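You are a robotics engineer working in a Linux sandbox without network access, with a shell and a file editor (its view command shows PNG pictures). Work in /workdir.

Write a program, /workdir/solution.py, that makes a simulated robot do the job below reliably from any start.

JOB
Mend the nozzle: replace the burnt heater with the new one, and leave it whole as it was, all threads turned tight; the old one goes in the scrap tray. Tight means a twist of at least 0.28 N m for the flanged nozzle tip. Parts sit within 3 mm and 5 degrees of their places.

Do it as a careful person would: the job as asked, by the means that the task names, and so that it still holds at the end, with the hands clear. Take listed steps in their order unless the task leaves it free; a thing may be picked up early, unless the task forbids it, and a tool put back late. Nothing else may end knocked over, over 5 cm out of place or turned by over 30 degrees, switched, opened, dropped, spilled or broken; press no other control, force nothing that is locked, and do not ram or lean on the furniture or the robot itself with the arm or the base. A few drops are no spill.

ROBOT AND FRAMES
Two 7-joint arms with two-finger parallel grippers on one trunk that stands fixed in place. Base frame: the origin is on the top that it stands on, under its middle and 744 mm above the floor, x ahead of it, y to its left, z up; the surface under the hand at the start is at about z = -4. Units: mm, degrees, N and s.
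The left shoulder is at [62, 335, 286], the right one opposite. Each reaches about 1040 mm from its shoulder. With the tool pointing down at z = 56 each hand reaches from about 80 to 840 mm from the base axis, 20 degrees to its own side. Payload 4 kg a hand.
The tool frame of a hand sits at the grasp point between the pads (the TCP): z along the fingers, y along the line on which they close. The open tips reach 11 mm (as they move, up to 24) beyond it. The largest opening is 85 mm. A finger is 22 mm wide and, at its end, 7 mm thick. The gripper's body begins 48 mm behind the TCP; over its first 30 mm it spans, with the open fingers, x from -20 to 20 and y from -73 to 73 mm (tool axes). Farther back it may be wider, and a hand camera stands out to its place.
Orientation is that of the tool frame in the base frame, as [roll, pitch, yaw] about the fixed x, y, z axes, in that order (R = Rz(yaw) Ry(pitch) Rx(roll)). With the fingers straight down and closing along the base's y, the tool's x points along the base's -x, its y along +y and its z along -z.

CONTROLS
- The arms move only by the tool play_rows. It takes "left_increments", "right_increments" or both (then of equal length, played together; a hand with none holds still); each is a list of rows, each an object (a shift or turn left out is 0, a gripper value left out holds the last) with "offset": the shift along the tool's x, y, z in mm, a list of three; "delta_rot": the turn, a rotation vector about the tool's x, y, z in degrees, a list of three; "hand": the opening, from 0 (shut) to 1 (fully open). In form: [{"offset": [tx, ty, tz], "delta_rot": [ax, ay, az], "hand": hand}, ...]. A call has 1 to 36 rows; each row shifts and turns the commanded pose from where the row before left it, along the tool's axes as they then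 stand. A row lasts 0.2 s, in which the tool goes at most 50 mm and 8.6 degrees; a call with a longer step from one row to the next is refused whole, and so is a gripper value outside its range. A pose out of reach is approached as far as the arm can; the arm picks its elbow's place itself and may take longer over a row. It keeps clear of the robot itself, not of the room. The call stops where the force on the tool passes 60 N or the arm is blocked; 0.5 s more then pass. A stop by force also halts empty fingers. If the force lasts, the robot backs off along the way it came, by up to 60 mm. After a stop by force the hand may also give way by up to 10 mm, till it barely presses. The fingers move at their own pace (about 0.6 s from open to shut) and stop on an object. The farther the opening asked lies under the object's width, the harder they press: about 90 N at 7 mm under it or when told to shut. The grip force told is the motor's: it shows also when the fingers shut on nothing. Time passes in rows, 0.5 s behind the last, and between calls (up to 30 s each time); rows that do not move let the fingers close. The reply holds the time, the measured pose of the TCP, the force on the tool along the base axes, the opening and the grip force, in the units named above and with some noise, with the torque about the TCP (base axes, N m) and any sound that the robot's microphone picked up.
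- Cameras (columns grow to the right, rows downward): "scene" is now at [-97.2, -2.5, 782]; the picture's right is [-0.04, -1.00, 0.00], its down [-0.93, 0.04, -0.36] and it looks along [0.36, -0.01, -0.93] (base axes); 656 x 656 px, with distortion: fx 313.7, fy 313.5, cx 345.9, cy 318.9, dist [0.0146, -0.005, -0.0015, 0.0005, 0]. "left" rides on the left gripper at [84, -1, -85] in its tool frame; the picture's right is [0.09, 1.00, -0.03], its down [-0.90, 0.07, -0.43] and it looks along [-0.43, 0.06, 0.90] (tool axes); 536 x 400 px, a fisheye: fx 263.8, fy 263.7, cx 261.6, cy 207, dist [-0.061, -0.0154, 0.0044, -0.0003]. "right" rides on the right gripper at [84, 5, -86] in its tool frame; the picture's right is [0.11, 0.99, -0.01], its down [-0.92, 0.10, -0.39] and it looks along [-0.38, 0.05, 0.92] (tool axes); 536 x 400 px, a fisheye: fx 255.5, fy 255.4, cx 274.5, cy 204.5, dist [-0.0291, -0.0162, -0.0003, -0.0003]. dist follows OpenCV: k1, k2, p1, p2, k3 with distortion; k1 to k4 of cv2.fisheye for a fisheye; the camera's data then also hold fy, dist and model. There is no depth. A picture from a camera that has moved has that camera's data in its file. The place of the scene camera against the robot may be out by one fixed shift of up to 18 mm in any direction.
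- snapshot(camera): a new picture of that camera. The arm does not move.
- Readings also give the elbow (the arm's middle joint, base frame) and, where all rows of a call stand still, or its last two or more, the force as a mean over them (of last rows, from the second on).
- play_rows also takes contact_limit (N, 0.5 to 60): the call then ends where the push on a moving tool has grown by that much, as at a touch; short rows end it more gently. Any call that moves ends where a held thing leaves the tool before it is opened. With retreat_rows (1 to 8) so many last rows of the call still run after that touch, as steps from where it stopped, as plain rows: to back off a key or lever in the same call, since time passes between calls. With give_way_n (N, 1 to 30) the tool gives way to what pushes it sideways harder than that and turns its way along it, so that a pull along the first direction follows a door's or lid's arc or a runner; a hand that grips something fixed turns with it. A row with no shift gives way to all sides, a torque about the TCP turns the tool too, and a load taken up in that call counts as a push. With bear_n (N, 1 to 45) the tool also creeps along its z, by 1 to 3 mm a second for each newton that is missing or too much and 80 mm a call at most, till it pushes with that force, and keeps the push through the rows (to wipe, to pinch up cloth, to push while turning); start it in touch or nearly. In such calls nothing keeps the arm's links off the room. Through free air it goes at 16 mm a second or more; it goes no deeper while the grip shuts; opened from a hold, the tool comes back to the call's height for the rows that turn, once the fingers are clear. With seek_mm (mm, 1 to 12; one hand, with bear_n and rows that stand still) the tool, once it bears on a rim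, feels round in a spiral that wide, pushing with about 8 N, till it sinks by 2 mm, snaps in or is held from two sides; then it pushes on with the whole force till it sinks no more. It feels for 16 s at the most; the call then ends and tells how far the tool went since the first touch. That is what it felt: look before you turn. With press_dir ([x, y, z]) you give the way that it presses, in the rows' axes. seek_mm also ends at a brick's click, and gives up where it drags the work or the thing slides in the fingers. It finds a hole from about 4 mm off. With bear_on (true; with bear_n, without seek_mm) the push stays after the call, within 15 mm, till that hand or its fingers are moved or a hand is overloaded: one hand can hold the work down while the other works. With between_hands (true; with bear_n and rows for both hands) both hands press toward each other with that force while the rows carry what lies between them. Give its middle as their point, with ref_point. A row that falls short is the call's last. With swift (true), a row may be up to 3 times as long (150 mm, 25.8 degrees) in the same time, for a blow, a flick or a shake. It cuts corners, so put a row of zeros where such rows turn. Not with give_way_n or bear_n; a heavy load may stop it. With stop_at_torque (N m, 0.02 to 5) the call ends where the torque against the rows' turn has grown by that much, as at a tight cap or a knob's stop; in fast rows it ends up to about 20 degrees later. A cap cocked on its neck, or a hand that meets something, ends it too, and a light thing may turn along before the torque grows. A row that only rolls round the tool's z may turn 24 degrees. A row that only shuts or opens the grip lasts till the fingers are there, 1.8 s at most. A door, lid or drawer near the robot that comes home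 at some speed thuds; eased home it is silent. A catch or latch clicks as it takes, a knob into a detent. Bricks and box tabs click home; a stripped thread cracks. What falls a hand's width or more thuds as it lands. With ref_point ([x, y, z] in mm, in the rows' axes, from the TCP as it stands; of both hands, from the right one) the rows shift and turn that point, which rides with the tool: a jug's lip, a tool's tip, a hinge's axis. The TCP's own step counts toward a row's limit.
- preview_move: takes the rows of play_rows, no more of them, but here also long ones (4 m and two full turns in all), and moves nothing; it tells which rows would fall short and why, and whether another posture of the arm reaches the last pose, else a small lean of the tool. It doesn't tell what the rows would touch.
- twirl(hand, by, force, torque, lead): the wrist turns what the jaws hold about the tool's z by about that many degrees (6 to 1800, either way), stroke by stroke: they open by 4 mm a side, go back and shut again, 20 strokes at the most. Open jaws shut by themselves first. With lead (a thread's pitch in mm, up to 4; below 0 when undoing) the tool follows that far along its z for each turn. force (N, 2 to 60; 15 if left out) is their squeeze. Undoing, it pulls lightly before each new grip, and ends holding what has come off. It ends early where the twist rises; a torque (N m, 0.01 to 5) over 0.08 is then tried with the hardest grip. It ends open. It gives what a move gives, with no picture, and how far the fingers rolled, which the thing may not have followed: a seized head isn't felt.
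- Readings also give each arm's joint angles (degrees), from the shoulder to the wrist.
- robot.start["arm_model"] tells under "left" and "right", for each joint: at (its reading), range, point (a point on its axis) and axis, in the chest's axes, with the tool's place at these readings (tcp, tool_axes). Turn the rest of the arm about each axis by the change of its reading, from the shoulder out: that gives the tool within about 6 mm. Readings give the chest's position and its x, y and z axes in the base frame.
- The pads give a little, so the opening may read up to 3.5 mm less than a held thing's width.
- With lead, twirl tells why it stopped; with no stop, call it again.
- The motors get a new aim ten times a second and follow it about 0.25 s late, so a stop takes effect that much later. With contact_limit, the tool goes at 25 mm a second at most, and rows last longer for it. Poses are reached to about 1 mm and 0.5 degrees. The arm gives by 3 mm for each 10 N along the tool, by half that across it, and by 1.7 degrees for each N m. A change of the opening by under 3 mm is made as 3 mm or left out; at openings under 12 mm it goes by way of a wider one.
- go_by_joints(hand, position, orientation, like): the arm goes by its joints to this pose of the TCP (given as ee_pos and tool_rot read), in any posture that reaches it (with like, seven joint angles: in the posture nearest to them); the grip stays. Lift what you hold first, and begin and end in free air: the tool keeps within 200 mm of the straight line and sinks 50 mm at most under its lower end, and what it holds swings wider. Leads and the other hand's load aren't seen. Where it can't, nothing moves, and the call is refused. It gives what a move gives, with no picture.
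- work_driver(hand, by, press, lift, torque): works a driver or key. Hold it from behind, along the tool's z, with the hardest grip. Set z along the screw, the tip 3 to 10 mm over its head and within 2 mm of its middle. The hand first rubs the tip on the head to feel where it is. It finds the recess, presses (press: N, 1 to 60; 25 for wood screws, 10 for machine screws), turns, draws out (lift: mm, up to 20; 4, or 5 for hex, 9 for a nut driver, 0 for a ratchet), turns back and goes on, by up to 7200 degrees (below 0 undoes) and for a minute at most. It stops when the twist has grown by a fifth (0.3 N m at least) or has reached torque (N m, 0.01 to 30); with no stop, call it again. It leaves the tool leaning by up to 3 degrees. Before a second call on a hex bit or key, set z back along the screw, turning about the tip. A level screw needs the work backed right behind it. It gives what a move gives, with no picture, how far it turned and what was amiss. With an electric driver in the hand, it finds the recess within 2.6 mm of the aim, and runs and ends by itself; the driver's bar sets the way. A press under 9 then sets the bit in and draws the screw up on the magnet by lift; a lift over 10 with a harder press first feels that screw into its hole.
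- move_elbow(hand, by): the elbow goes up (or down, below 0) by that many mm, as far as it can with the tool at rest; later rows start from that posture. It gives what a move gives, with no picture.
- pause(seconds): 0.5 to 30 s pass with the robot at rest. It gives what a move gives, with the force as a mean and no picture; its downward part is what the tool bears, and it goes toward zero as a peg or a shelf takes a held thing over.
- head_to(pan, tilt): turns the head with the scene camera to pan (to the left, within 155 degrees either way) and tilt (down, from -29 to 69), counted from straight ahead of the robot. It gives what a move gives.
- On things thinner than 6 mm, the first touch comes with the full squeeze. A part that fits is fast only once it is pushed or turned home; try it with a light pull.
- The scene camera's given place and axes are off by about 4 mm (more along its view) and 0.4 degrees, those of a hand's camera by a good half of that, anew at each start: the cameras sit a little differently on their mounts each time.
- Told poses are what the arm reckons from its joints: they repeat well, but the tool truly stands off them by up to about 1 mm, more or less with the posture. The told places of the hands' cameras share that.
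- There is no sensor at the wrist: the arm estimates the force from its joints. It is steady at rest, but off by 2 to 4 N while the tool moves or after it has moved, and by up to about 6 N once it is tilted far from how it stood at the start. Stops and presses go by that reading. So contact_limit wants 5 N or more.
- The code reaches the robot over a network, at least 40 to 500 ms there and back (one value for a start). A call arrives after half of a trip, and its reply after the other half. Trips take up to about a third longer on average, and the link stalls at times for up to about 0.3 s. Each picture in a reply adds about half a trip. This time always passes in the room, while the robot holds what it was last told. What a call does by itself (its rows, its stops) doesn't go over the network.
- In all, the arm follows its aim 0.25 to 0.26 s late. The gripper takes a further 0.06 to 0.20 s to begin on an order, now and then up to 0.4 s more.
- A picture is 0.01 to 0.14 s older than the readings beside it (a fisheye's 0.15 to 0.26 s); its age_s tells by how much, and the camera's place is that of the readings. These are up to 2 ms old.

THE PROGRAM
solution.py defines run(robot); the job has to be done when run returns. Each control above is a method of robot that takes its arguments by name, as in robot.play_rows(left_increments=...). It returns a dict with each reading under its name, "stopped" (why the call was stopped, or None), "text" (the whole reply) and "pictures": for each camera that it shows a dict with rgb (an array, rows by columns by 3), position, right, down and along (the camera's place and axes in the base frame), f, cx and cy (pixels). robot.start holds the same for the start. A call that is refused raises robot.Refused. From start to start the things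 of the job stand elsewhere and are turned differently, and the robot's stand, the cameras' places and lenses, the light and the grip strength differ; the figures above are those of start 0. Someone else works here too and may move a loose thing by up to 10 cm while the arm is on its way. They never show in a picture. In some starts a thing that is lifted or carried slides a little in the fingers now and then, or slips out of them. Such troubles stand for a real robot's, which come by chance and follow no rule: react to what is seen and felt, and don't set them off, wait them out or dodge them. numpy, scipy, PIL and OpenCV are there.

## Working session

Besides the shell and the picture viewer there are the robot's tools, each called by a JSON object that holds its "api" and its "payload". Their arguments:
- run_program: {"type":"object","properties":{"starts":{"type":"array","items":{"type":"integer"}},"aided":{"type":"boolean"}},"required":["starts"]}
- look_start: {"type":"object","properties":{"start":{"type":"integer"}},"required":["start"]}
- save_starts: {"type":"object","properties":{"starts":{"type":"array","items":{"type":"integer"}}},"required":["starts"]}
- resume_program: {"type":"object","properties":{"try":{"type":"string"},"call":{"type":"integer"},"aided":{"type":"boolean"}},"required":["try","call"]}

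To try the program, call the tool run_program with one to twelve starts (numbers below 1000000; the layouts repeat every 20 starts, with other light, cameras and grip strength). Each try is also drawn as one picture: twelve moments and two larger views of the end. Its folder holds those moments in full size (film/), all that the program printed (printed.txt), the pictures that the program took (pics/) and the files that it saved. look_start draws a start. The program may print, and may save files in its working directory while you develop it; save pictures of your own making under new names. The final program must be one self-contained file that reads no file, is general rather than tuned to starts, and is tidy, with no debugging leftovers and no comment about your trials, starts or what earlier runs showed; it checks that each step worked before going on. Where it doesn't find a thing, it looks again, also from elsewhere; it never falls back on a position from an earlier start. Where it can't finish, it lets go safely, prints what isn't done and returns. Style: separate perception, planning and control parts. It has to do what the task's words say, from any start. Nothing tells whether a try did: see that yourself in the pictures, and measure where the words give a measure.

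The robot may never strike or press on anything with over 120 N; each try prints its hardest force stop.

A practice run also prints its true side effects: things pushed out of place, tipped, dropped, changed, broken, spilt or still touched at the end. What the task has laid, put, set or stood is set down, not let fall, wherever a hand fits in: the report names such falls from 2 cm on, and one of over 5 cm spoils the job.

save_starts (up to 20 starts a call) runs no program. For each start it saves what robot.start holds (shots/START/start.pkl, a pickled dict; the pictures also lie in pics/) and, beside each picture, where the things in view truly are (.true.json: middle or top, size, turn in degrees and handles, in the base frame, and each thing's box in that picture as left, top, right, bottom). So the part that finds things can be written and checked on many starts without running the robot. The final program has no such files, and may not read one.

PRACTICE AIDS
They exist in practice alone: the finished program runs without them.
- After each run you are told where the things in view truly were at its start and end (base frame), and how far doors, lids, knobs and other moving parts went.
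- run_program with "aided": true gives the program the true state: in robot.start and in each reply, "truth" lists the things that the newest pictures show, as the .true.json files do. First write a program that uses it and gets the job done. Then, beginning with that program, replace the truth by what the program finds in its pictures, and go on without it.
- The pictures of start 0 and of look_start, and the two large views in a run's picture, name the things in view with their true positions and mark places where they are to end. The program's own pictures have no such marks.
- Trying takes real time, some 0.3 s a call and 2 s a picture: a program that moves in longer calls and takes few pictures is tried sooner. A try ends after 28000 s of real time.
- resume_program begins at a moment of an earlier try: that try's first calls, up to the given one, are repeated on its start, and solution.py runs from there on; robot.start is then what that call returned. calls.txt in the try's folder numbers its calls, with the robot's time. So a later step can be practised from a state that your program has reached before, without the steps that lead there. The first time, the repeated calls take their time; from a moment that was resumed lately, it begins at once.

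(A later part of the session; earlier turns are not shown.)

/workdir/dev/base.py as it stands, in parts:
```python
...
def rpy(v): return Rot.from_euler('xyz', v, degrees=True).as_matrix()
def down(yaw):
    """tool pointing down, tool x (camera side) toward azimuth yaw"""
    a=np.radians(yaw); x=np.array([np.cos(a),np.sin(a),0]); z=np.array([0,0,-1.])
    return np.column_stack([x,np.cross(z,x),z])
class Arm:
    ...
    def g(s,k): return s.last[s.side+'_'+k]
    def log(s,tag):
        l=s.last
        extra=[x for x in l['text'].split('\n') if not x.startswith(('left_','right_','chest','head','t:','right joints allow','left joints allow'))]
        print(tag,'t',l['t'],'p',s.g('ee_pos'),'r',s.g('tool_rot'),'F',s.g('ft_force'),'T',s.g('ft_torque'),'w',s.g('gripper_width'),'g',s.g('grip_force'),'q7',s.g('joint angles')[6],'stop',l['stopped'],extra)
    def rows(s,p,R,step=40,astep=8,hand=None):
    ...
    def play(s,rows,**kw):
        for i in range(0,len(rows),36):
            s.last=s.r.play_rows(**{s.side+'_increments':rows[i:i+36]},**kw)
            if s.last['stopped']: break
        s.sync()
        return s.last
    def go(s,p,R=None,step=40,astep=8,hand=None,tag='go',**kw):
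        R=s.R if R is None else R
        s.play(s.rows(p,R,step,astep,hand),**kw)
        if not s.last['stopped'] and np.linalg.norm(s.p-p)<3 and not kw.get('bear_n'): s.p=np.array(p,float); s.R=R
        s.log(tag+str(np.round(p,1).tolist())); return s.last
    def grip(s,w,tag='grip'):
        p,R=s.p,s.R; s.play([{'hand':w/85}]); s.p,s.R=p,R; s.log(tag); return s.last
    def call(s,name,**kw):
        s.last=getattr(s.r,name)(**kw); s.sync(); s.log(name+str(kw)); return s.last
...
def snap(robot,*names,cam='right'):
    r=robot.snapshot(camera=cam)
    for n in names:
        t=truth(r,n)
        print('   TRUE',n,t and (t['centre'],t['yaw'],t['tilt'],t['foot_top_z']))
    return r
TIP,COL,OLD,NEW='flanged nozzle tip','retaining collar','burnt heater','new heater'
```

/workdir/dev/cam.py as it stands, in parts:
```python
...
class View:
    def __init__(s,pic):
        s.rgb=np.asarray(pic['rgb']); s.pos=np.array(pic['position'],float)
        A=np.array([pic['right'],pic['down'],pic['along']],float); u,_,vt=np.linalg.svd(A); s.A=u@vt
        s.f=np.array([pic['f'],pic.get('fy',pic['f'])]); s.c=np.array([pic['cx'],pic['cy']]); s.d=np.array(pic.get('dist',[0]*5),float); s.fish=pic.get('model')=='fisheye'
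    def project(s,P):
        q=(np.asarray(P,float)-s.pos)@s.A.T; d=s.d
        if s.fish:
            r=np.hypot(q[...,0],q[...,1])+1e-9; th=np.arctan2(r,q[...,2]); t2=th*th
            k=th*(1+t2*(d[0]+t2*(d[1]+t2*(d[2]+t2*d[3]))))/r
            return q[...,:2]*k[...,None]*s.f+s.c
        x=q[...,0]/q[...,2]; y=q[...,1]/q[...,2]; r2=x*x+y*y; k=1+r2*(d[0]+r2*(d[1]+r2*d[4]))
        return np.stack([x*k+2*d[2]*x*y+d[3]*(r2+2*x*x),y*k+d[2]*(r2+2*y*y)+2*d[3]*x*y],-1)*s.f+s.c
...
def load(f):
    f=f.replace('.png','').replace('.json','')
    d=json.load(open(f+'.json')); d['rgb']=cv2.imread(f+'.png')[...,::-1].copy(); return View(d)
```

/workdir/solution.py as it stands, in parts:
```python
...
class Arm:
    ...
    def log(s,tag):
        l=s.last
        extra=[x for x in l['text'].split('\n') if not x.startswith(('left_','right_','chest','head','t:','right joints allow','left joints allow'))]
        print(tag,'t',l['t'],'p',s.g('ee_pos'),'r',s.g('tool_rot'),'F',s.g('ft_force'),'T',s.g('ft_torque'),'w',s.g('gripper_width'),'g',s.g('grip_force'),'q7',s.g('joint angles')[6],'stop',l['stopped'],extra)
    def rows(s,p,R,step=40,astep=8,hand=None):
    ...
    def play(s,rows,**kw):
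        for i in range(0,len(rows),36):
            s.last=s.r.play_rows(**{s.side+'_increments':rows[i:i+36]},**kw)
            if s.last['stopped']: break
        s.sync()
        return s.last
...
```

View /workdir/v/a.png

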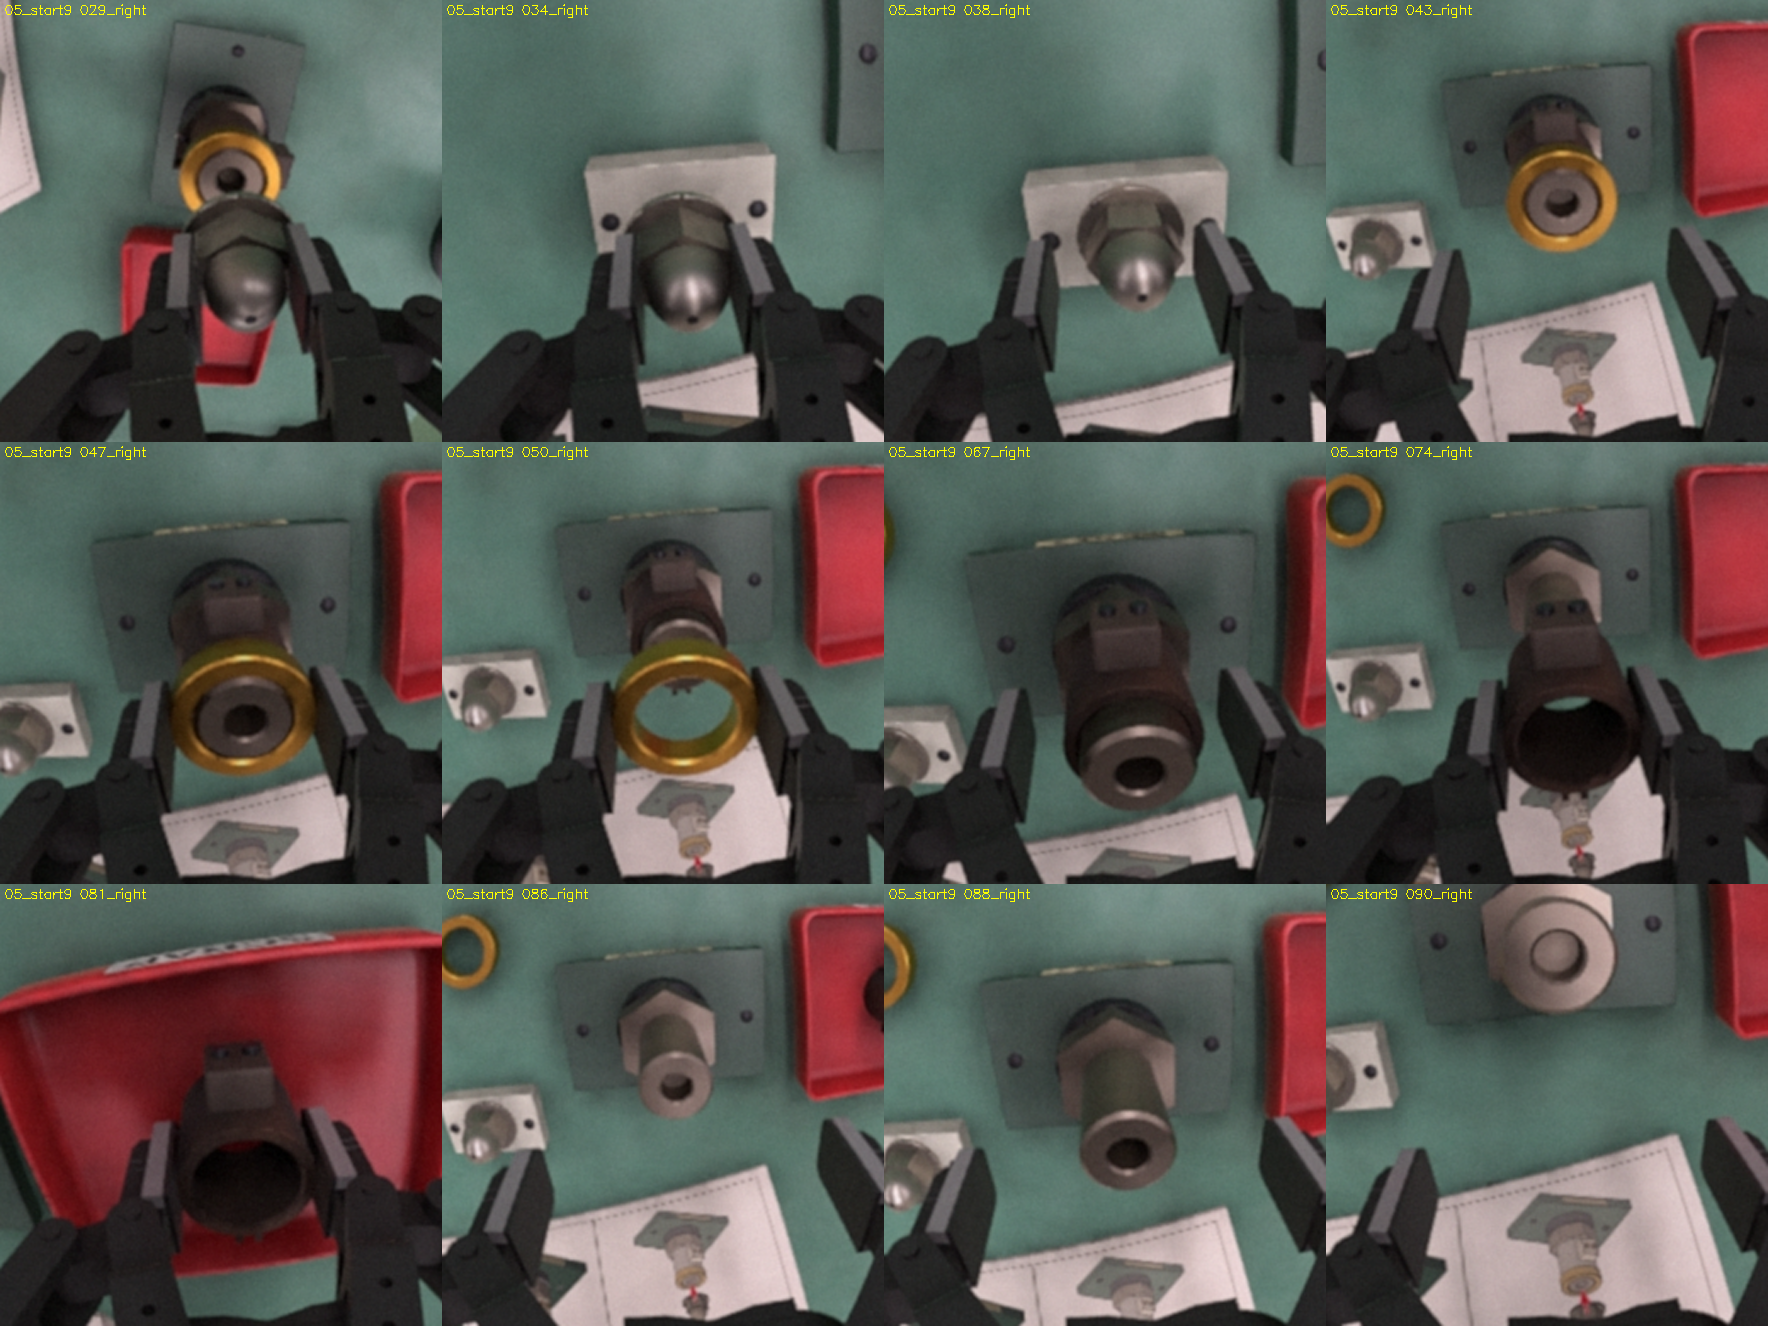

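```bash
cd /workdir; python3 - <<'EOF'
s=open('dev/base.py').read()
s=s.replace("'T',s.g('ft_torque'),","'Tz',s.g('ft_torque')[2],").replace("'stop',l['stopped'],extra)","*[e[:170] for e in extra])")
open('dev/base.py','w').write(s)
EOF
tail -1 runs/005_start9/calls.txt
cat > dev/e5.py <<'EOF'
def run(robot):
    b=Arm(robot,'right'); b.go([300,-200,340]); b.go([370,-480,400])
    a=Arm(robot,'left')
    S=lambda *n: snap(robot,*n,cam='left')
    c=[247,-55]; R=down(180); R2=down(271)
    h=[305,-352.3]
    a.go([280,-55,380],down(200)); a.go([*h,200],R2); a.go([*h,80],R2,hand=60/85); S(NEW)
    a.go([*h,32],R2,step=10); a.grip(33); a.go([*h,150],R2); S(NEW)
    a.go([*c,150],R); a.go([*c,137],R,step=5); S(NEW)
    a.go([*c,70],R,step=3,contact_limit=8); S(NEW)
    a.grip(60); a.go([*c,150],R); S(NEW)
    k=[188,-173]
    a.go([*k,150],R); a.go([*k,40],R); S(COL); a.go([*k,15],R,step=5); a.grip(39); a.go([*k,140],R); S(COL)
    a.go([*c,140],R); a.go([*c,120],R); a.go([*c,95],R,step=2,contact_limit=8); S(COL)
    a.grip(60); a.go([*c,150],R,hand=50/85); S(COL)
    k=[306,-180]; R3=down(178)
    a.go([*k,150],R3); a.go([*k,80],R3); S(TIP); a.go([*k,36],R3,step=10); a.grip(20); a.go([*k,150],R3,step=10); S(TIP)
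    a.go([*c,150],R); a.go([*c,137],R,step=5); S(TIP)
    a.go([*c,115],R,step=2,contact_limit=6); S(TIP)
    a.call('twirl',hand='left',by=360,force=20,lead=2,torque=0.4); S(TIP)
    a.call('twirl',hand='left',by=1440,force=20,lead=2,torque=0.4); S(TIP,NEW,COL)
EOF
cat dev/base.py dev/e5.py > solution.py
```

```text
79 171.3 s play_rows
```

{"api": "resume_program", "payload": {"try": "005_start9", "call": 79, "aided": true}}

```text
start 9: the program ran to its end; ended at 333 s after 48 calls; force stops 0; side effects: the hand isn't clear of noz tip; picture: runs/006_start9/film.png
truly, at the start (base frame, mm): new heater middle [305.0, -355.0, 11.0], turned 1.0 degrees; retaining collar middle [247.0, -55.0, 83.0], turned -90.0 degrees; flanged nozzle tip middle [247.0, -55.0, 103.0], turned 145.0 degrees; burnt heater middle [244.0, -55.0, 57.0], turned -90.0 degrees; scrap tray top [239.0, 101.0, -6.0], turned -86.0 degrees; leaflet middle [509.0, -168.0, 122.0], turned -77.0 degrees; scrap tray middle [239.0, 101.0, 5.0], turned -86.0 degrees
truly, at the end (base frame, mm): new heater middle [245.0, -55.0, 57.0], turned -91.0 degrees; retaining collar middle [252.0, -211.0, -3.0], turned -87.0 degrees; flanged nozzle tip middle [247.0, -55.0, 102.0], turned 5.0 degrees; burnt heater middle [237.0, 100.0, 15.0], turned -90.0 degrees; scrap tray top [239.0, 101.0, -6.0], turned -86.0 degrees; scrap tray middle [239.0, 101.0, 5.0], turned -86.0 degrees; leaflet middle [509.0, -168.0, 122.0], turned -77.0 degrees
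6 p [246.9, -55.3, 98.9] r [-179.8, 0.2, 180.0] F [-1.0, -0.8, 0.7] Tz 0.12 w 60.1 g 0.0 q7 95.4
go[247, -55, 150] t 217.7 p [246.8, -55.5, 151.1] r [179.9, 0.0, -180.0] F [-1.2, -1.2, -1.1] Tz -0.13 w 49.9 g 0.0 q7 98.3
   TRUE retaining collar ([252.0, -211.0, -3.0], -87.0, 0, [-9.0, 3.0])
go[306, -180, 150] t 219.2 p [305.9, -180.3, 150.3] r [179.7, 0.0, 178.1] F [-2.2, 0.8, -0.7] Tz -0.02 w 49.9 g 0.1 q7 102.4
go[306, -180, 80] t 220.3 p [306.1, -180.3, 79.8] r [179.9, 0.1, 178.1] F [-1.1, -0.4, -0.6] Tz 0.04 w 49.9 g 0.1 q7 100.2
   TRUE flanged nozzle tip ([306.0, -180.0, 19.0], -2.0, 0, [-5.0, 43.0])
go[306, -180, 36] t 222.2 p [306.2, -180.7, 35.9] r [179.9, 0.1, 178.1] F [-1.1, -1.4, 1.3] Tz 0.07 w 49.9 g 0.0 q7 99.6
grip t 223.4 p [306.0, -180.6, 36.5] r [179.9, 0.1, 178.1] F [-0.9, -1.2, 1.0] Tz 0.06 w 31.9 g 66.6 q7 99.7
go[306, -180, 150] t 226.4 p [305.7, -180.7, 150.6] r [180.0, 0.1, 178.1] F [-0.9, 0.2, -3.0] Tz -0.25 w 31.9 g 66.9 q7 102.5
   TRUE flanged nozzle tip ([306.0, -180.0, 134.0], -2.0, 0, [110.0, 158.0])
go[247, -55, 150] t 228.0 p [247.1, -55.6, 150.9] r [-179.7, -0.2, 179.9] F [-0.4, -1.3, -1.7] Tz -0.15 w 31.9 g 66.6 q7 98.0
go[247, -55, 137] t 229.2 p [247.1, -55.7, 137.7] r [-179.9, -0.2, 179.9] F [-0.5, 0.1, 0.0] Tz 0.1 w 31.9 g 66.2 q7 97.2
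   TRUE flanged nozzle tip ([247.0, -55.0, 120.0], 0.0, 0, [96.0, 144.0])
go[247, -55, 115] t 231.7 p [247.3, -54.8, 124.9] r [-179.9, -0.3, 179.9] F [-0.7, 0.9, 1.7] Tz 0.11 w 31.9 g 66.5 q7 97.6 stopped in row 9 (left hand): the force on the tool changed by as much as was asked; the commanded pose now lies on the row's line, as far along as the tool got
   TRUE flanged nozzle tip ([247.0, -55.0, 107.0], 0.0, 0, [84.0, 131.0])
twirl{'hand': 'left', 'by': 360, 'force': 20, 'lead': 2, 'torque': 0.4} t 265.0 p [247.0, -55.0, 123.3] r [-179.9, -0.1, 179.4] F [-1.8, -0.3, -0.4] Tz 0.03 w 48.0 g 0.2 q7 89.4 fingers rolled: 360.0 strokes: 4
   TRUE flanged nozzle tip ([247.0, -55.0, 106.0], -1.0, 0, [82.0, 130.0])
twirl{'hand': 'left', 'by': 1440, 'force': 20, 'lead': 2, 'torque': 0.4} t 333.3 p [247.5, -54.3, 121.0] r [-179.9, 0.8, -121.0] F [-1.1, -1.2, -0.1] Tz -0.03 w 47.5 g 0.0 q7 36.7 fingers rolled: 705.0 strokes: 7 stopped: the twist at the wrist rose to the torque asked for
   TRUE flanged nozzle tip ([247.0, -55.0, 102.0], 5.0, 0, [78.0, 126.0])
   TRUE new heater ([245.0, -55.0, 57.0], -91.0, 0, [36.0, 77.0])
   TRUE retaining collar ([252.0, -211.0, -3.0], -87.0, 0, [-9.0, 3.0])
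```

```bash
cd /workdir; D=$(ls -d runs/* | tail -1); echo $D; head -28 $D/printed.txt | tail -22 | cut -c1-200
```

```text
runs/006_start9
go[305.0, -352.3, 32.0] t 185.1 p [305.8, -352.5, 31.8] r [-180.0, 0.2, -89.2] F [-0.8, -0.8, 0.2] Tz 0.17 w 60.5 g 0.1 q7 18.1
grip t 186.8 p [305.0, -353.0, 33.5] r [-179.6, 0.1, -89.2] F [-0.7, 0.7, 2.5] Tz -0.05 w 40.0 g 39.7 q7 17.8
go[305.0, -352.3, 150.0] t 189.6 p [304.2, -350.6, 120.2] r [-179.4, -0.2, -89.2] F [-1.0, -0.2, -2.3] Tz -0.22 w 40.0 g 40.5 q7 18.9 left hand out of reach, approached as far as the arm can: row 3 (r
   TRUE new heater ([305.0, -353.0, 98.0], 1.0, 0, [77.0, 119.0])
go[247, -55, 150] t 193.2 p [247.2, -54.3, 150.0] r [-179.9, -0.3, 179.8] F [-1.0, -1.5, -1.3] Tz -0.15 w 40.0 g 40.1 q7 100.1
go[247, -55, 137] t 194.4 p [247.0, -54.2, 136.0] r [-180.0, -0.4, 179.9] F [-1.2, 0.4, 1.4] Tz 0.16 w 40.0 g 39.9 q7 99.1
   TRUE new heater ([244.0, -54.0, 114.0], -90.0, 1, [93.0, 135.0])
go[247, -55, 70] t 199.7 p [247.2, -54.7, 78.6] r [-180.0, -0.4, -180.0] F [-0.6, -0.1, 2.1] Tz 0.12 w 40.0 g 39.2 q7 95.4 stopped in row 23 (left hand): the force on the tool changed by as much as wa
   TRUE new heater ([245.0, -54.0, 57.0], -90.0, 1, [36.0, 78.0])
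grip t 201.0 p [247.2, -54.8, 78.6] r [-180.0, -0.4, -180.0] F [-0.4, -0.3, 1.5] Tz 0.1 w 60.1 g 0.0 q7 95.4
go[247, -55, 150] t 202.2 p [247.0, -55.9, 150.5] r [-179.9, 0.1, 179.9] F [-1.7, 0.2, -0.1] Tz -0.08 w 60.1 g 0.1 q7 98.7
   TRUE new heater ([245.0, -54.0, 57.0], -90.0, 0, [36.0, 77.0])
go[188, -173, 150] t 203.7 p [187.2, -173.3, 150.5] r [179.8, 0.1, 179.9] F [-0.7, 0.6, 0.2] Tz -0.04 w 60.1 g 0.1 q7 88.0
go[188, -173, 40] t 204.9 p [188.0, -173.9, 39.7] r [-180.0, 0.1, 179.9] F [-1.0, -0.2, 1.0] Tz 0.04 w 60.1 g 0.0 q7 85.0
   TRUE retaining collar ([252.0, -211.0, -3.0], -87.0, 0, [-9.0, 3.0])
go[188, -173, 15] t 206.7 p [187.9, -173.9, 15.2] r [-180.0, 0.1, 179.9] F [-1.3, -1.4, 1.2] Tz 0.19 w 60.1 g 0.0 q7 84.0
grip t 207.9 p [187.9, -173.8, 15.2] r [-180.0, 0.1, 179.9] F [-1.4, -1.4, 1.0] Tz 0.18 w 38.7 g 0.0 q7 84.0
go[188, -173, 140] t 209.5 p [187.7, -173.7, 140.5] r [-179.7, 0.2, 180.0] F [-1.3, -0.6, -0.5] Tz -0.07 w 38.7 g 0.0 q7 87.8
   TRUE retaining collar ([252.0, -211.0, -3.0], -87.0, 0, [-9.0, 3.0])
go[247, -55, 140] t 211.0 p [246.1, -54.9, 139.7] r [-179.6, 0.1, 179.9] F [-0.5, -1.3, -1.0] Tz -0.13 w 38.7 g 0.1 q7 98.1
go[247, -55, 120] t 211.8 p [246.7, -55.6, 119.6] r [-179.8, 0.1, 180.0] F [-0.6, 0.4, 0.9] Tz 0.11 w 38.7 g 0.0 q7 96.7
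go[247, -55, 95] t 215.2 p [246.8, -54.9, 98.7] r [-179.8, 0.2, 180.0] F [-0.7, 0.0, 1.2] Tz 0.1 w 39.2 g 0.6 q7 95.3 stopped in row 13 (left hand): the force on the tool changed by as much as was ask
```

```bash
cd /workdir; grep -o "left hand out of reach.*" runs/006_start9/printed.txt; tail -2 runs/006_start9/calls.txt
cat > dev/e6.py <<'EOF'
def run(robot):
    a=Arm(robot,'left')
    S=lambda *n: snap(robot,*n,cam='left')
    a.grip(15)
    out=[]
    for i in range(14):
        a.play([{'delta_rot':[0,0,-0.5]}]); out.append((a.g('tool_rot')[2],a.g('ft_torque')[2]))
    print(out); S(TIP); out=[]
    for i in range(40):
        r=a.play([{'delta_rot':[0,0,1.5]}]); out.append((a.g('tool_rot')[2],a.g('ft_torque')[2]))
        if 'heard' in r: print(r['heard'],i)
    print(out); S(TIP); out=[]
    for i in range(30):
        r=a.play([{'delta_rot':[0,0,4]}]); out.append((a.g('tool_rot')[2],a.g('ft_torque')[2]))
        if 'heard' in r: print(r['heard'],i)
    print(out); S(TIP); a.log('end')
EOF
cat dev/base.py dev/e6.py > solution.py
```

```text
left hand out of reach, approached as far as the arm can: row 9 (row 9: joint 4 at its end (1 is at the shoulder); short by 34.0 mm and 7.0 degrees)
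left hand out of reach, approached as far as the arm can: row 3 (row 3: joint 4 at its end (1 is at the shoulder); short by 30.0 mm and 0.0 degrees)
126 333.3 s twirl
127 333.4 s snapshot
```

{"api": "resume_program", "payload": {"try": "006_start9", "call": 127, "aided": true}}

```text
start 9: the program ran to its end; ended at 403 s after 88 calls; force stops 0; side effects: noz tip is still touched; picture: runs/007_start9/film.png
truly, at the start (base frame, mm): new heater middle [305.0, -355.0, 11.0], turned 1.0 degrees; retaining collar middle [247.0, -55.0, 83.0], turned -90.0 degrees; flanged nozzle tip middle [247.0, -55.0, 103.0], turned 145.0 degrees; burnt heater middle [244.0, -55.0, 57.0], turned -90.0 degrees; scrap tray top [239.0, 101.0, -6.0], turned -86.0 degrees; leaflet middle [509.0, -168.0, 122.0], turned -77.0 degrees; scrap tray middle [239.0, 101.0, 5.0], turned -86.0 degrees
truly, at the end (base frame, mm): new heater middle [245.0, -55.0, 57.0], turned -91.0 degrees; retaining collar middle [252.0, -211.0, -3.0], turned -87.0 degrees; flanged nozzle tip middle [247.0, -55.0, 102.0], turned 3.0 degrees; burnt heater middle [237.0, 100.0, 15.0], turned -90.0 degrees; scrap tray top [239.0, 101.0, -6.0], turned -86.0 degrees; scrap tray middle [239.0, 101.0, 5.0], turned -86.0 degrees; leaflet middle [509.0, -168.0, 122.0], turned -77.0 degrees
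grip t 334.6 p [247.3, -54.1, 120.8] r [-179.9, 0.8, -121.0] F [-1.5, -0.8, 0.2] Tz -0.01 w 31.9 g 66.6 q7 36.7
[(-120.9, -0.24), (-120.3, -0.31), (-119.8, -0.32), (-119.3, -0.36), (-118.7, -0.36), (-118.7, -0.37), (-118.2, -0.4), (-117.6, -0.37), (-117.1, -0.37), (-116.5, -0.33), (-116.0, -0.26), (-115.4, -0.3), (-114.8, -0.29), (-114.2, -0.38)]
   TRUE flanged nozzle tip ([247.0, -55.0, 102.0], 11.0, 0, [78.0, 126.0])
[(-114.9, 0.17), (-116.5, 0.12), (-118.0, 0.14), (-119.5, 0.17), (-121.1, 0.2), (-122.5, 0.25), (-123.5, 0.59), (-125.1, 0.48), (-126.8, 0.49), (-128.0, 0.39), (-129.7, 0.28), (-131.6, 0.2), (-133.1, 0.18), (-134.8, 0.1), (-136.3, 0.05), (-137.7, 0.03), (-139.3, -0.05), (-141.0, -0.13), (-142.3, 0.08), (-143.3, 0.34), (-144.8, 0.18), (-146.3, 0.19), (-147.2, 0.56), (-147.8, 0.97), (-148.6, 1.35), (-149.8, 1.76), (-151.2, 1.75), (-153.1, 1.41), (-154.5, 1.52), (-156.0, 1.44), (-157.9, 1.36), (-159.5, 1.38), (-160.9, 1.26), (-162.6, 1.33), (-164.2, 1.24), (-165.6, 1.08), (-167.5, 0.97), (-169.0, 1.12), (-170.7, 0.95), (-172.2, 0.98)]
   TRUE flanged nozzle tip ([247.0, -55.0, 102.0], 3.0, 0, [78.0, 126.0])
[(-176.4, 0.75), (179.0, 0.61), (174.7, 0.45), (170.7, 0.44), (166.2, 0.14), (161.9, -0.06), (157.8, -0.14), (154.5, 0.1), (152.1, 0.95), (149.5, 1.82), (145.2, 1.56), (140.8, 1.44), (136.6, 1.35), (132.2, 0.9), (127.8, 0.93), (123.3, 0.73), (119.0, 0.7), (114.8, 0.38), (110.3, 0.33), (106.2, 0.22), (101.9, -0.07), (97.9, -0.21), (94.4, 0.27), (92.1, 1.2), (89.6, 1.73), (85.2, 1.59), (80.6, 1.31), (76.6, 1.3), (72.2, 1.07), (67.8, 0.89)]
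   TRUE flanged nozzle tip ([247.0, -55.0, 102.0], 3.0, 0, [78.0, 126.0])
end t 402.4 p [247.2, -53.6, 120.9] r [179.9, -0.9, 67.8] F [-3.4, 1.8, -0.1] Tz 0.89 w 31.9 g 66.8 q7 173.8
```

```bash
cd /workdir; cat > dev/t1.py <<'EOF'
import sys; sys.path.insert(0,'dev')
from cam import *
ims=[]
for i in range(20):
    v=load(f'shots/{i}/pics/000_scene'); T={t['name']:t for t in json.load(open(f'shots/{i}/pics/000_scene.true.json'))['things']}
    c=np.array(T['retaining collar']['centre']); ya=np.radians(T['burnt heater']['yaw']); z0=T['new heater']['foot_top_z'][0]
    s=(c[2]-z0)/88.5
    ex=np.array([np.cos(ya),np.sin(ya),0]); ey=np.array([-ex[1],ex[0],0])
    U,V=np.meshgrid(np.arange(-80,190,.8),np.arange(110,-70,-.8))
    P=np.array([c[0],c[1],z0+12])+U[...,None]*ex+V[...,None]*ey
    uv=v.project(P).astype(np.float32); im=cv2.remap(v.rgb,uv[...,0],uv[...,1],cv2.INTER_CUBIC)[...,::-1].copy()
    for u,w in ((0,0),(125,55)): cv2.drawMarker(im,(int((u+80)/.8),int((110-w)/.8)),(0,0,255),0,8)
    cv2.putText(im,f'{i} s={s:.2f} f={v.f[0]:.0f}',(4,14),0,.45,(0,255,255)); ims.append(im)
cv2.imwrite('v/a.png',np.vstack([np.hstack(ims[i:i+5]) for i in range(0,20,5)]))
import pickle
from base import rpy
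for i in range(0,20):
    d=pickle.load(open(f'shots/{i}/start.pkl','rb')); p=d['pictures']['left']; R=rpy(d['left_tool_rot'])
    print(i,p['rgb'].shape,p['model'],p['f'],np.round(R.T@(p['position']-d['left_ee_pos'])),np.round(R.T@p['along'],2),np.round(d['left_joint angles']).astype(int))
EOF
python3 dev/t1.py
```

```text
0 (400, 536, 3) fisheye 263.8 [ 85.  -0. -85.] [-0.43  0.06  0.9 ] [ 27  25 -13  58   6  98 141]
1 (400, 536, 3) fisheye 254.8 [ 77.  -1. -85.] [-0.38  0.06  0.92] [108 -35  77 100  34  89 146]
2 (400, 536, 3) fisheye 269.0 [ 79.  -3. -83.] [-0.39  0.01  0.92] [ 17  10 -24  87   4  84 139]
3 (400, 536, 3) fisheye 246.9 [ 75.  -5. -83.] [-0.48  0.05  0.87] [ 35  44  -6  40   4  96 141]
4 (400, 536, 3) fisheye 255.1 [ 76.  -4. -87.] [-0.44  0.01  0.9 ] [ 18  12 -25  87   5  82 136]
5 (400, 536, 3) fisheye 252.8 [ 78.  -5. -79.] [-0.5  -0.03  0.86] [-31  33 -72  83  31  86 140]
6 (400, 536, 3) fisheye 260.3 [ 82.  -5. -85.] [-0.48 -0.06  0.88] [ 13   3 -21  85   1  91 147]
7 (400, 536, 3) fisheye 245.3 [ 78.   0. -83.] [-0.42 -0.03  0.91] [-17  17 -53  81  13  89 145]
8 (400, 536, 3) fisheye 242.9 [ 85.   4. -86.] [-0.47 -0.06  0.88] [ -3  18 -39  85  12  81 144]
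9 (400, 536, 3) fisheye 265.4 [ 78.   7. -87.] [-0.4  -0.01  0.92] [ 21  23 -20  65   8  94 141]
10 (400, 536, 3) fisheye 256.5 [ 76.   6. -82.] [-0.46 -0.06  0.88] [ 24  24 -16  59   7  98 141]
11 (400, 536, 3) fisheye 252.6 [ 76.   1. -83.] [-0.46  0.04  0.88] [-38  45 -91  89  45  92 128]
12 (400, 536, 3) fisheye 257.0 [ 83.   4. -83.] [-0.48 -0.04  0.88] [ 12   4 -22  88   1  89 146]
13 (400, 536, 3) fisheye 255.1 [ 85.   3. -85.] [-0.49 -0.02  0.87] [ 41  33  -1  44   1 103 138]
14 (400, 536, 3) fisheye 252.7 [ 79.   3. -81.] [-0.5   0.03  0.87] [ 38  12  -2  78   0  90 140]
15 (400, 536, 3) fisheye 268.2 [ 78.  -1. -84.] [-0.37 -0.07  0.93] [ 17  36 -25  56  14  91 142]
16 (400, 536, 3) fisheye 249.8 [ 75.  -1. -83.] [-0.43  0.01  0.9 ] [-51  16 -82  91  16  87 148]
17 (400, 536, 3) fisheye 249.7 [ 79.  -1. -83.] [-0.39 -0.01  0.92] [  9   6 -28  85   3  89 143]
18 (400, 536, 3) fisheye 244.6 [ 85.   1. -87.] [-0.45  0.03  0.89] [ 29  24 -10  62   4  94 142]
19 (400, 536, 3) fisheye 255.3 [ 83.  -2. -86.] [-0.5  -0.05  0.86] [110 -34  74  91  33  98 146]
```

View /workdir/v/a.png

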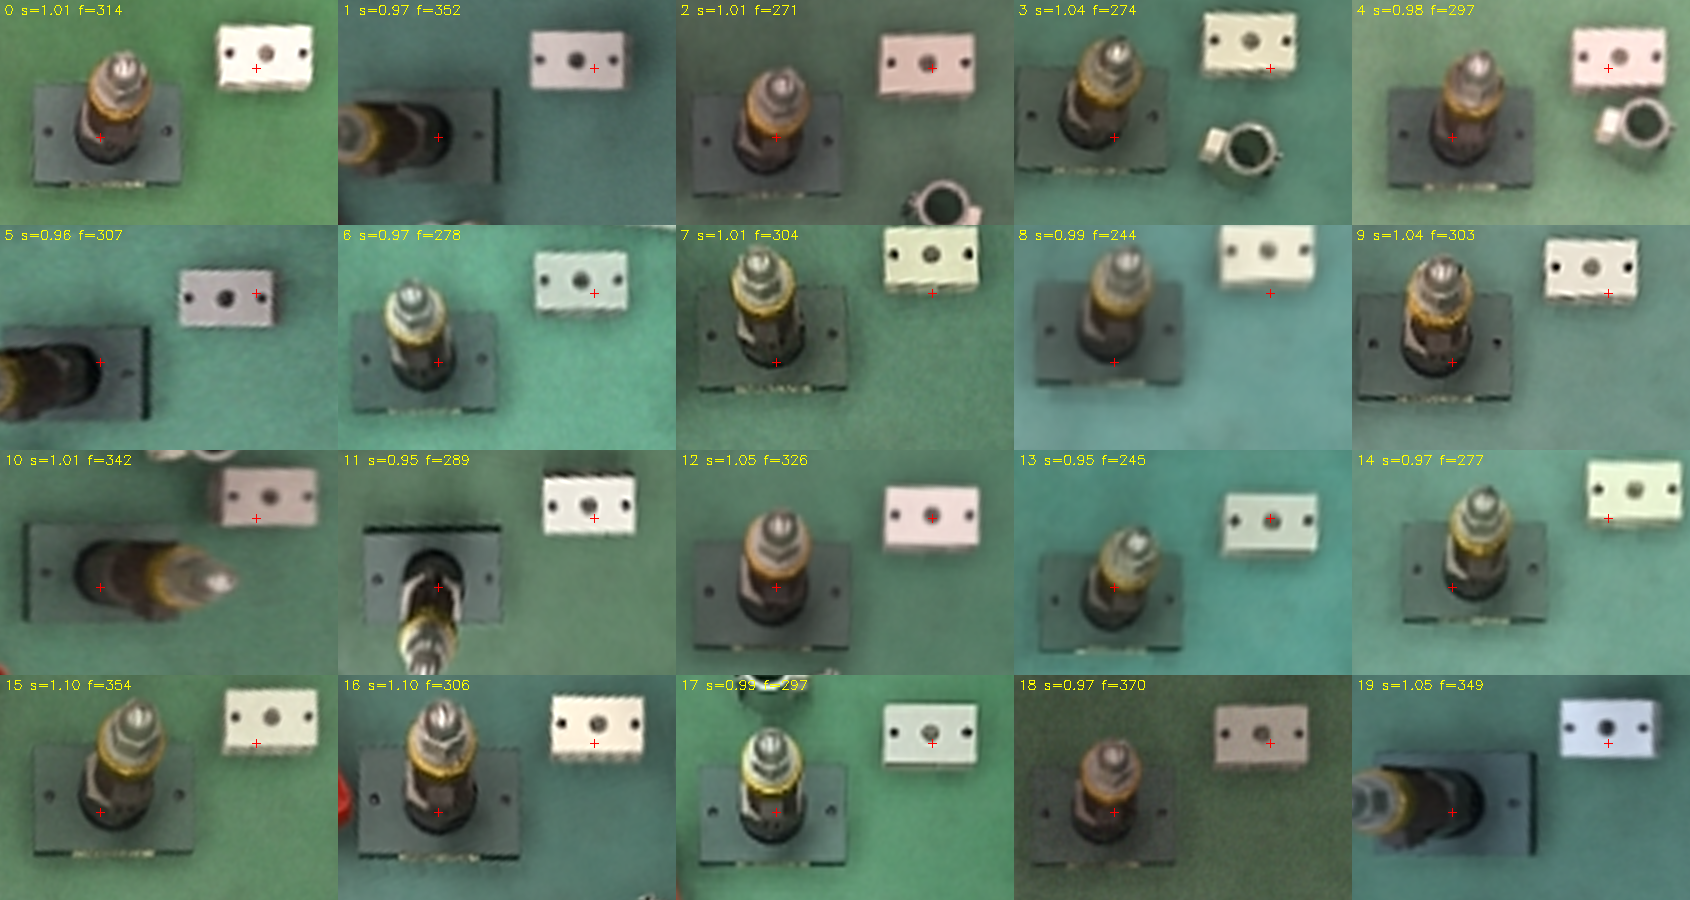

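```bash
cd /workdir; cat > dev/d1.py <<'EOF'
import numpy as np, cv2, pickle
from collections import namedtuple
from scipy.spatial.transform import Rotation as Rot
TIP,COL,OLD,NEW='flanged nozzle tip','retaining collar','burnt heater','new heater'
LOG=[]
def wrap(a): return (a+180)%360-180
def head(a): return np.array([np.cos(np.radians(a)),np.sin(np.radians(a)),0])
def azim(v): return np.degrees(np.arctan2(v[1],v[0]))
def axes(yaw,tilt=0):
    x=head(yaw); z=np.array([0,0,-1.])
    return np.column_stack([x,np.cross(z,x),z])@Rot.from_euler('y',-tilt,degrees=True).as_matrix()
UP=np.array([0,0,1.])
class Lost(Exception): pass
class Hand:
    def __init__(s,robot,side):
        s.r=robot; s.side=side; m=robot.start['arm_model'][side]
        s.sh=np.array(m['point'][0])*[1,1,0]+robot.start['chest position']; s.sign=m['axis'][0][2]
        s.note(robot.start)
    def g(s,k): return s.last[s.side+'_'+k]
    def note(s,r,tag=None):
        s.last=r; s.p=np.array(s.g('ee_pos'),float); s.R=Rot.from_euler('xyz',s.g('tool_rot'),degrees=True).as_matrix()
        s.yaw=azim(s.R[:,1])+90; s.tilt=np.degrees(np.arctan2(-s.R[2,0],-s.R[2,2]))
        extra=[x[:150] for x in r['text'].split('\n') if not x.startswith(('left_','right_','chest','head ','t:','left joints','right joints'))]
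        if tag: print(tag,r['t'],s.p,'y%.1f t%.1f'%(s.yaw,s.tilt),'F',s.g('ft_force'),'w',s.g('gripper_width'),'q',np.round(s.g('joint angles')).astype(int).tolist(),*extra)
        return r
    def unwrap(s,p,yaw,tilt):
        az=azim(p-310*axes(yaw,tilt)[:,2]-s.sh); return az+wrap(yaw-az)
    def cost(s,p,yaw,tilt):
        w=p-310*axes(yaw,tilt)[:,2]-s.sh; d=np.linalg.norm(w); d2=np.linalg.norm(w+[0,0,100])
        return max(0,262-d)*5+max(0,d2-715)*5+max(0,abs(wrap(yaw-azim(w)))-135)*2+abs(tilt)
    def go(s,p,yaw=None,tilt=0,step=35,hand=None,tag='go',**kw):
        p=np.array(p,float); yaw=s.yaw if yaw is None else yaw
        y0=s.unwrap(s.p,s.yaw,s.tilt); y1=s.unwrap(p,yaw,tilt)
        n=int(max(1,np.ceil(np.linalg.norm(p-s.p)/step),np.ceil(np.hypot(y1-y0,tilt-s.tilt)/7.5)))
        rows=[];P,R=s.p,s.R
        for i in range(1,n+1):
            f=i/n; P2=s.p+(p-s.p)*f; R2=axes(y0+(y1-y0)*f,s.tilt+(tilt-s.tilt)*f)
            rows.append({'offset':(R.T@(P2-P)).tolist(),'delta_rot':Rot.from_matrix(R.T@R2).as_rotvec(degrees=True).tolist()}); P,R=P2,R2
        if hand is not None: rows[0]['hand']=hand/85
        for i in range(0,n,36):
            r=s.note(s.r.play_rows(**{s.side+'_increments':rows[i:i+36]},**kw),tag+str(np.round(p).astype(int).tolist()))
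            if r['stopped']:
                if 'as much as was asked' not in r['stopped']:
                    s.snap('stopped',TIP,COL,OLD,NEW); s.r.pause(seconds=2); s.snap('stopped',TIP,COL,OLD,NEW); s.snap('stopped',TIP,COL,OLD,NEW,cam='scene'); raise Lost(r['stopped'])
                break
        return r
    def grip(s,w): return s.note(s.r.play_rows(**{s.side+'_increments':[{'hand':w/85}]}),'grip%.0f'%w)
    def call(s,name,**kw): return s.note(getattr(s.r,name)(hand=s.side,**kw),name)
    def home(s,p,yaw):
        p=np.array(p,float); w=p+310*UP-s.sh; az=azim(w); d=np.linalg.norm(w)
        q4=180-np.degrees(np.arccos((420**2+314**2-d*d)/(2*420*314)))
        q2=np.degrees(np.arccos(w[2]/d)-np.arccos((420**2+d*d-314**2)/(2*420*d)))
        like=[s.sign*az,q2,0,q4,0,180-q2-q4,s.sign*wrap(yaw-az)]
        s.call('go_by_joints',position=p.tolist(),orientation=Rot.from_matrix(axes(yaw)).as_euler('xyz',degrees=True).tolist(),like=[float(x) for x in like])
    def snap(s,tag,*names,cam=None,held=False):
        if cam is None: s.note(s.r.play_rows(**{s.side+'_increments':[{}]}))
        r=s.r.snapshot(camera=cam or s.side); T={t['name']:t for t in r['truth']}
        LOG.append(dict(tag=tag,pic=r['pictures'][cam or s.side],truth=T,p=s.p,R=s.R,w=s.g('gripper_width'),cam=cam or s.side))
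        for n in names:
            t=T.get(n)
            if t: print('   HELD' if held else '   TRUE',tag,n,np.round(s.R.T@(t['centre']-s.p),1) if held else t['centre'],'yaw',round(wrap(t['yaw']-s.yaw)) if held else t['yaw'],'tilt',t['tilt'])
        return T
def job(robot):
    a=Hand(robot,'left'); b=Hand(robot,'right')
    T={t['name']:t for t in robot.start['truth']}
    for cam,h in (('scene',a),('left',a),('right',b)): LOG.append(dict(tag='start',pic=robot.start['pictures'][cam],truth=T,p=h.p,R=h.R,w=85,cam=cam))
    c=np.array(T[COL]['centre'])*[1,1,0]; z0=T[NEW]['foot_top_z'][0]; sc=(T[COL]['foot_top_z'][1]-z0)/94.5; c[2]=z0
    psi=T[OLD]['yaw']; front=psi-90; rest=c+125*head(psi)+60*head(psi+90)
    tr=T['scrap tray']; tray=np.array(tr.get('top',tr.get('centre')))*[1,1,0]+UP*(z0+4)
    b.go(b.p*[1,1,0]+UP*440); a.go(a.p*[1,1,0]+UP*440)
    b.snap('survey'); a.snap('survey')
    b.home([230,-590,470],180); b.snap('survey')
    az=azim(c-a.sh)
    a.home(c+UP*400,az-110); a.snap('survey'); a.snap('survey',cam='scene')
    for d in (0,120,240):
        p=c+UP*380+head(az+90+d)*170
        w=p+310*UP-a.sh
        if np.linalg.norm(w)>700: p-=w*[1,1,0]/np.linalg.norm(w[:2])*(np.linalg.norm(w)-700)*1.4
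        a.go(p,azim(p-a.sh)+np.clip(wrap(90+d),-130,130)); a.snap('survey')
    a.snap('survey',cam='scene')
    a.go(c+UP*380,az-130)
    mid=c*.7+rest*.3
    for rel,z,t in ((-135,175,0),(-45,200,20),(45,175,0),(135,200,-15),(0,260,0)):
        a.go(mid+UP*z,az+rel,t); a.snap('station')
    yaw=az+np.clip(wrap(front-az),-110,110)
    def at(p,z): return np.array([p[0],p[1],z0+z])
    def down_to(p,z,yaw,tilt=0): 
        a.go(at(p,z+15),yaw,tilt); a.go(at(p,z),yaw,tilt,step=8)
    def put(p,z,yaw,tilt,name,above,depth=4):
        a.go(at(p,z+above+12),yaw,tilt); a.go(at(p,z+above),yaw,tilt,step=6); a.snap('held_low',name,held=True)
        a.go(at(p,z-depth),yaw,tilt,step=2.5,contact_limit=7,tag='PUT')
        if a.p[2]>z0+z+4:
            a.note(robot.play_rows(left_increments=[{}]*4,bear_n=12,seek_mm=5,press_dir=(a.R.T@-UP).tolist()),'SEEK')
        a.snap('put',name)
    top=94.5*sc
    a.go(at(c,top+70),yaw,hand=55); a.snap('nozzle',TIP)
    zt=top+3*sc+27
    down_to(c,zt,yaw); a.grip(15); a.snap('tip_gripped',TIP,held=True)
    for i in range(3):
        r=a.call('twirl',by=-1800,force=50,lead=-2,torque=1.5)
        if r['stopped'] and 'come off' in r['stopped']: break
    a.snap('tip_off',TIP,held=True)
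    a.go(at(a.p,top+62),step=8); a.snap('held',TIP,held=True)
    a.go(at(rest,top+62),yaw); a.snap('held',TIP,held=True)
    put(rest,16+zt-top,yaw,0,TIP,18); a.grip(45); a.go(at(rest,100),yaw); a.snap('rest',TIP)
    a.go(at(rest,top+50),yaw,hand=62); a.go(at(c,top+50),yaw); a.snap('collar_on',COL)
    zc=top-12*sc+24
    down_to(c,zc,yaw); a.grip(43*sc-6); a.snap('collar_gripped',COL,held=True); a.go(at(c,top+45),yaw,step=8); a.snap('held',COL,held=True)
    nh=np.array(T[NEW]['centre'])
    cands=[c+head(d)*r for d in range(0,360,15) for r in (100,120)]
    lf=T['leaflet']
    def free(p): return min(np.linalg.norm((p-nh)[:2])-30,np.linalg.norm((p-rest)[:2])-45,np.linalg.norm((p-tray)[:2])-100,np.linalg.norm(p[:2])-150,np.linalg.norm((p-a.sh)[:2])-220,(np.array(lf['centre'])-p)@head(lf['yaw']+90)-110)
    spot=max(cands,key=free)
    a.go(at(spot,top+45),yaw); put(spot,24,yaw,0,COL,10); a.grip(62); a.go(at(spot,80),yaw); a.snap('collar_table',COL)
    def plan(p0,h0,p1,h1):
        best=[]
        for off in (0,15,-15,30,-30):
            for flip in (0,180):
                for t in range(-25,26,5):
                    y0=h0+off+flip
                    for y1 in ([h1+off+flip] if h1 is not None else y0+np.arange(-180,180,15)):
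                        best.append((a.cost(p0,y0,t)+a.cost(p1,y1,t)+abs(off)*.6+abs(wrap(y1-y0))*.02+sum(max(0,170-np.linalg.norm((p+head(y)*90)[:2]))+max(0,130-np.linalg.norm((p+head(y)*90-b.sh)[:2])) for p,y in ((p0,y0),(p1,y1))),y0,y1,t))
        print('plan',min(best)); return min(best)[1:]
    zh=82.7*sc-7
    y0,y1,t=plan(at(c,zh),front,at(tray,40),None)
    a.go(at(spot,top+50),yaw); a.go(at(c,top+50),y0,t); a.snap('old_on',OLD)
    down_to(c,zh,y0,t); a.grip(38*sc-7); a.snap('old_gripped',OLD,held=True); a.go(at(c,top+55),y0,t,step=8); a.snap('held',OLD,held=True)
    a.go(at(tray,top+55),y1,t); a.snap('held',OLD,held=True); put(tray,4+39.3*sc-7,y1,t,OLD,10); a.grip(60); a.go(at(tray,top+50),y1,t); a.snap('tray',OLD)
    def newpos(T):
        n=T[NEW]; return np.array(n['centre'])-2.7*head(n['yaw']-90),n['yaw']-90
    nh,hh=newpos(T); y0,y1,t=plan(at(nh,32),hh,at(c,zh),front)
    a.go(at(c,top+50),y1,t); a.snap('barrel')
    for i in range(3):
        a.go(at(nh,top+50),y0,t); a.snap('new_high',NEW); a.go(at(nh,80),y0,t); T2=a.snap('new_table',NEW)
        if NEW not in T2: T2=a.snap('new_lost',NEW,cam='scene')
        n2,h2=newpos(T2)
        if np.linalg.norm(n2-nh)<2: break
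        nh,hh=n2,h2; a.go(at(a.p,top+50),y0,t); y0,y1,t=plan(at(nh,32),hh,at(c,zh),front)
    down_to(nh,39.3*sc-7,y0,t); a.grip(38*sc-7); a.snap('new_gripped',NEW,held=True); a.go(at(nh,top+55),y0,t); a.snap('held',NEW,held=True)
    a.go(at(c,top+55),y1,t); put(c,zh,y1,t,NEW,51*sc+6); a.grip(60); a.go(at(c,top+50),y1,t); T2=a.snap('new_on',NEW)
    for i in range(3):
        a.go(at(spot,top+50),yaw); a.go(at(spot,60),yaw); T2=a.snap('collar_table',COL)
        if COL not in T2: T2=a.snap('col_lost',COL,cam='scene')
        s2=np.array(T2[COL]['centre']); d=np.linalg.norm((s2-spot)[:2]); spot=s2
        if d<4: break
        a.go(at(a.p,top+50))
    down_to(spot,24,yaw); a.grip(43*sc-6); a.go(at(spot,top+45),yaw); a.snap('held',COL,held=True)
    a.go(at(c,top+45),yaw); put(c,zc,yaw,0,COL,18); a.grip(60); a.go(at(c,top+50),yaw); a.snap('collar_on',COL,NEW)
    a.go(at(rest,top+50),yaw,hand=50); a.go(at(rest,95),yaw); T2=a.snap('rest',TIP); k=T2[TIP]['centre']
    down_to(k,16+zt-top,yaw); a.grip(15); a.go(at(k,75),yaw,step=8); a.go(at(k,top+65),yaw); a.snap('held',TIP,held=True)
    a.go(at(c,top+65),yaw); put(c,zt+6,yaw,0,TIP,12)
    for i in range(3):
        r=a.call('twirl',by=1440,force=25,lead=2,torque=0.6)
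        if r['stopped']: break
    a.go(at(a.p,top+70),a.yaw); a.go(at(c,top+70),yaw); a.snap('done',TIP,COL,NEW,OLD); a.go(at(c,330),yaw)
def run(robot):
    try: job(robot)
    except Lost as e: print('LOST',e)
    finally: pickle.dump(LOG,open('log.pkl','wb'))
    print('\n'*3000)
EOF
cp dev/d1.py solution.py; df -h /workdir | tail -1
```

```text
/dev/vda        252G  1.5G   80G   2% /
```

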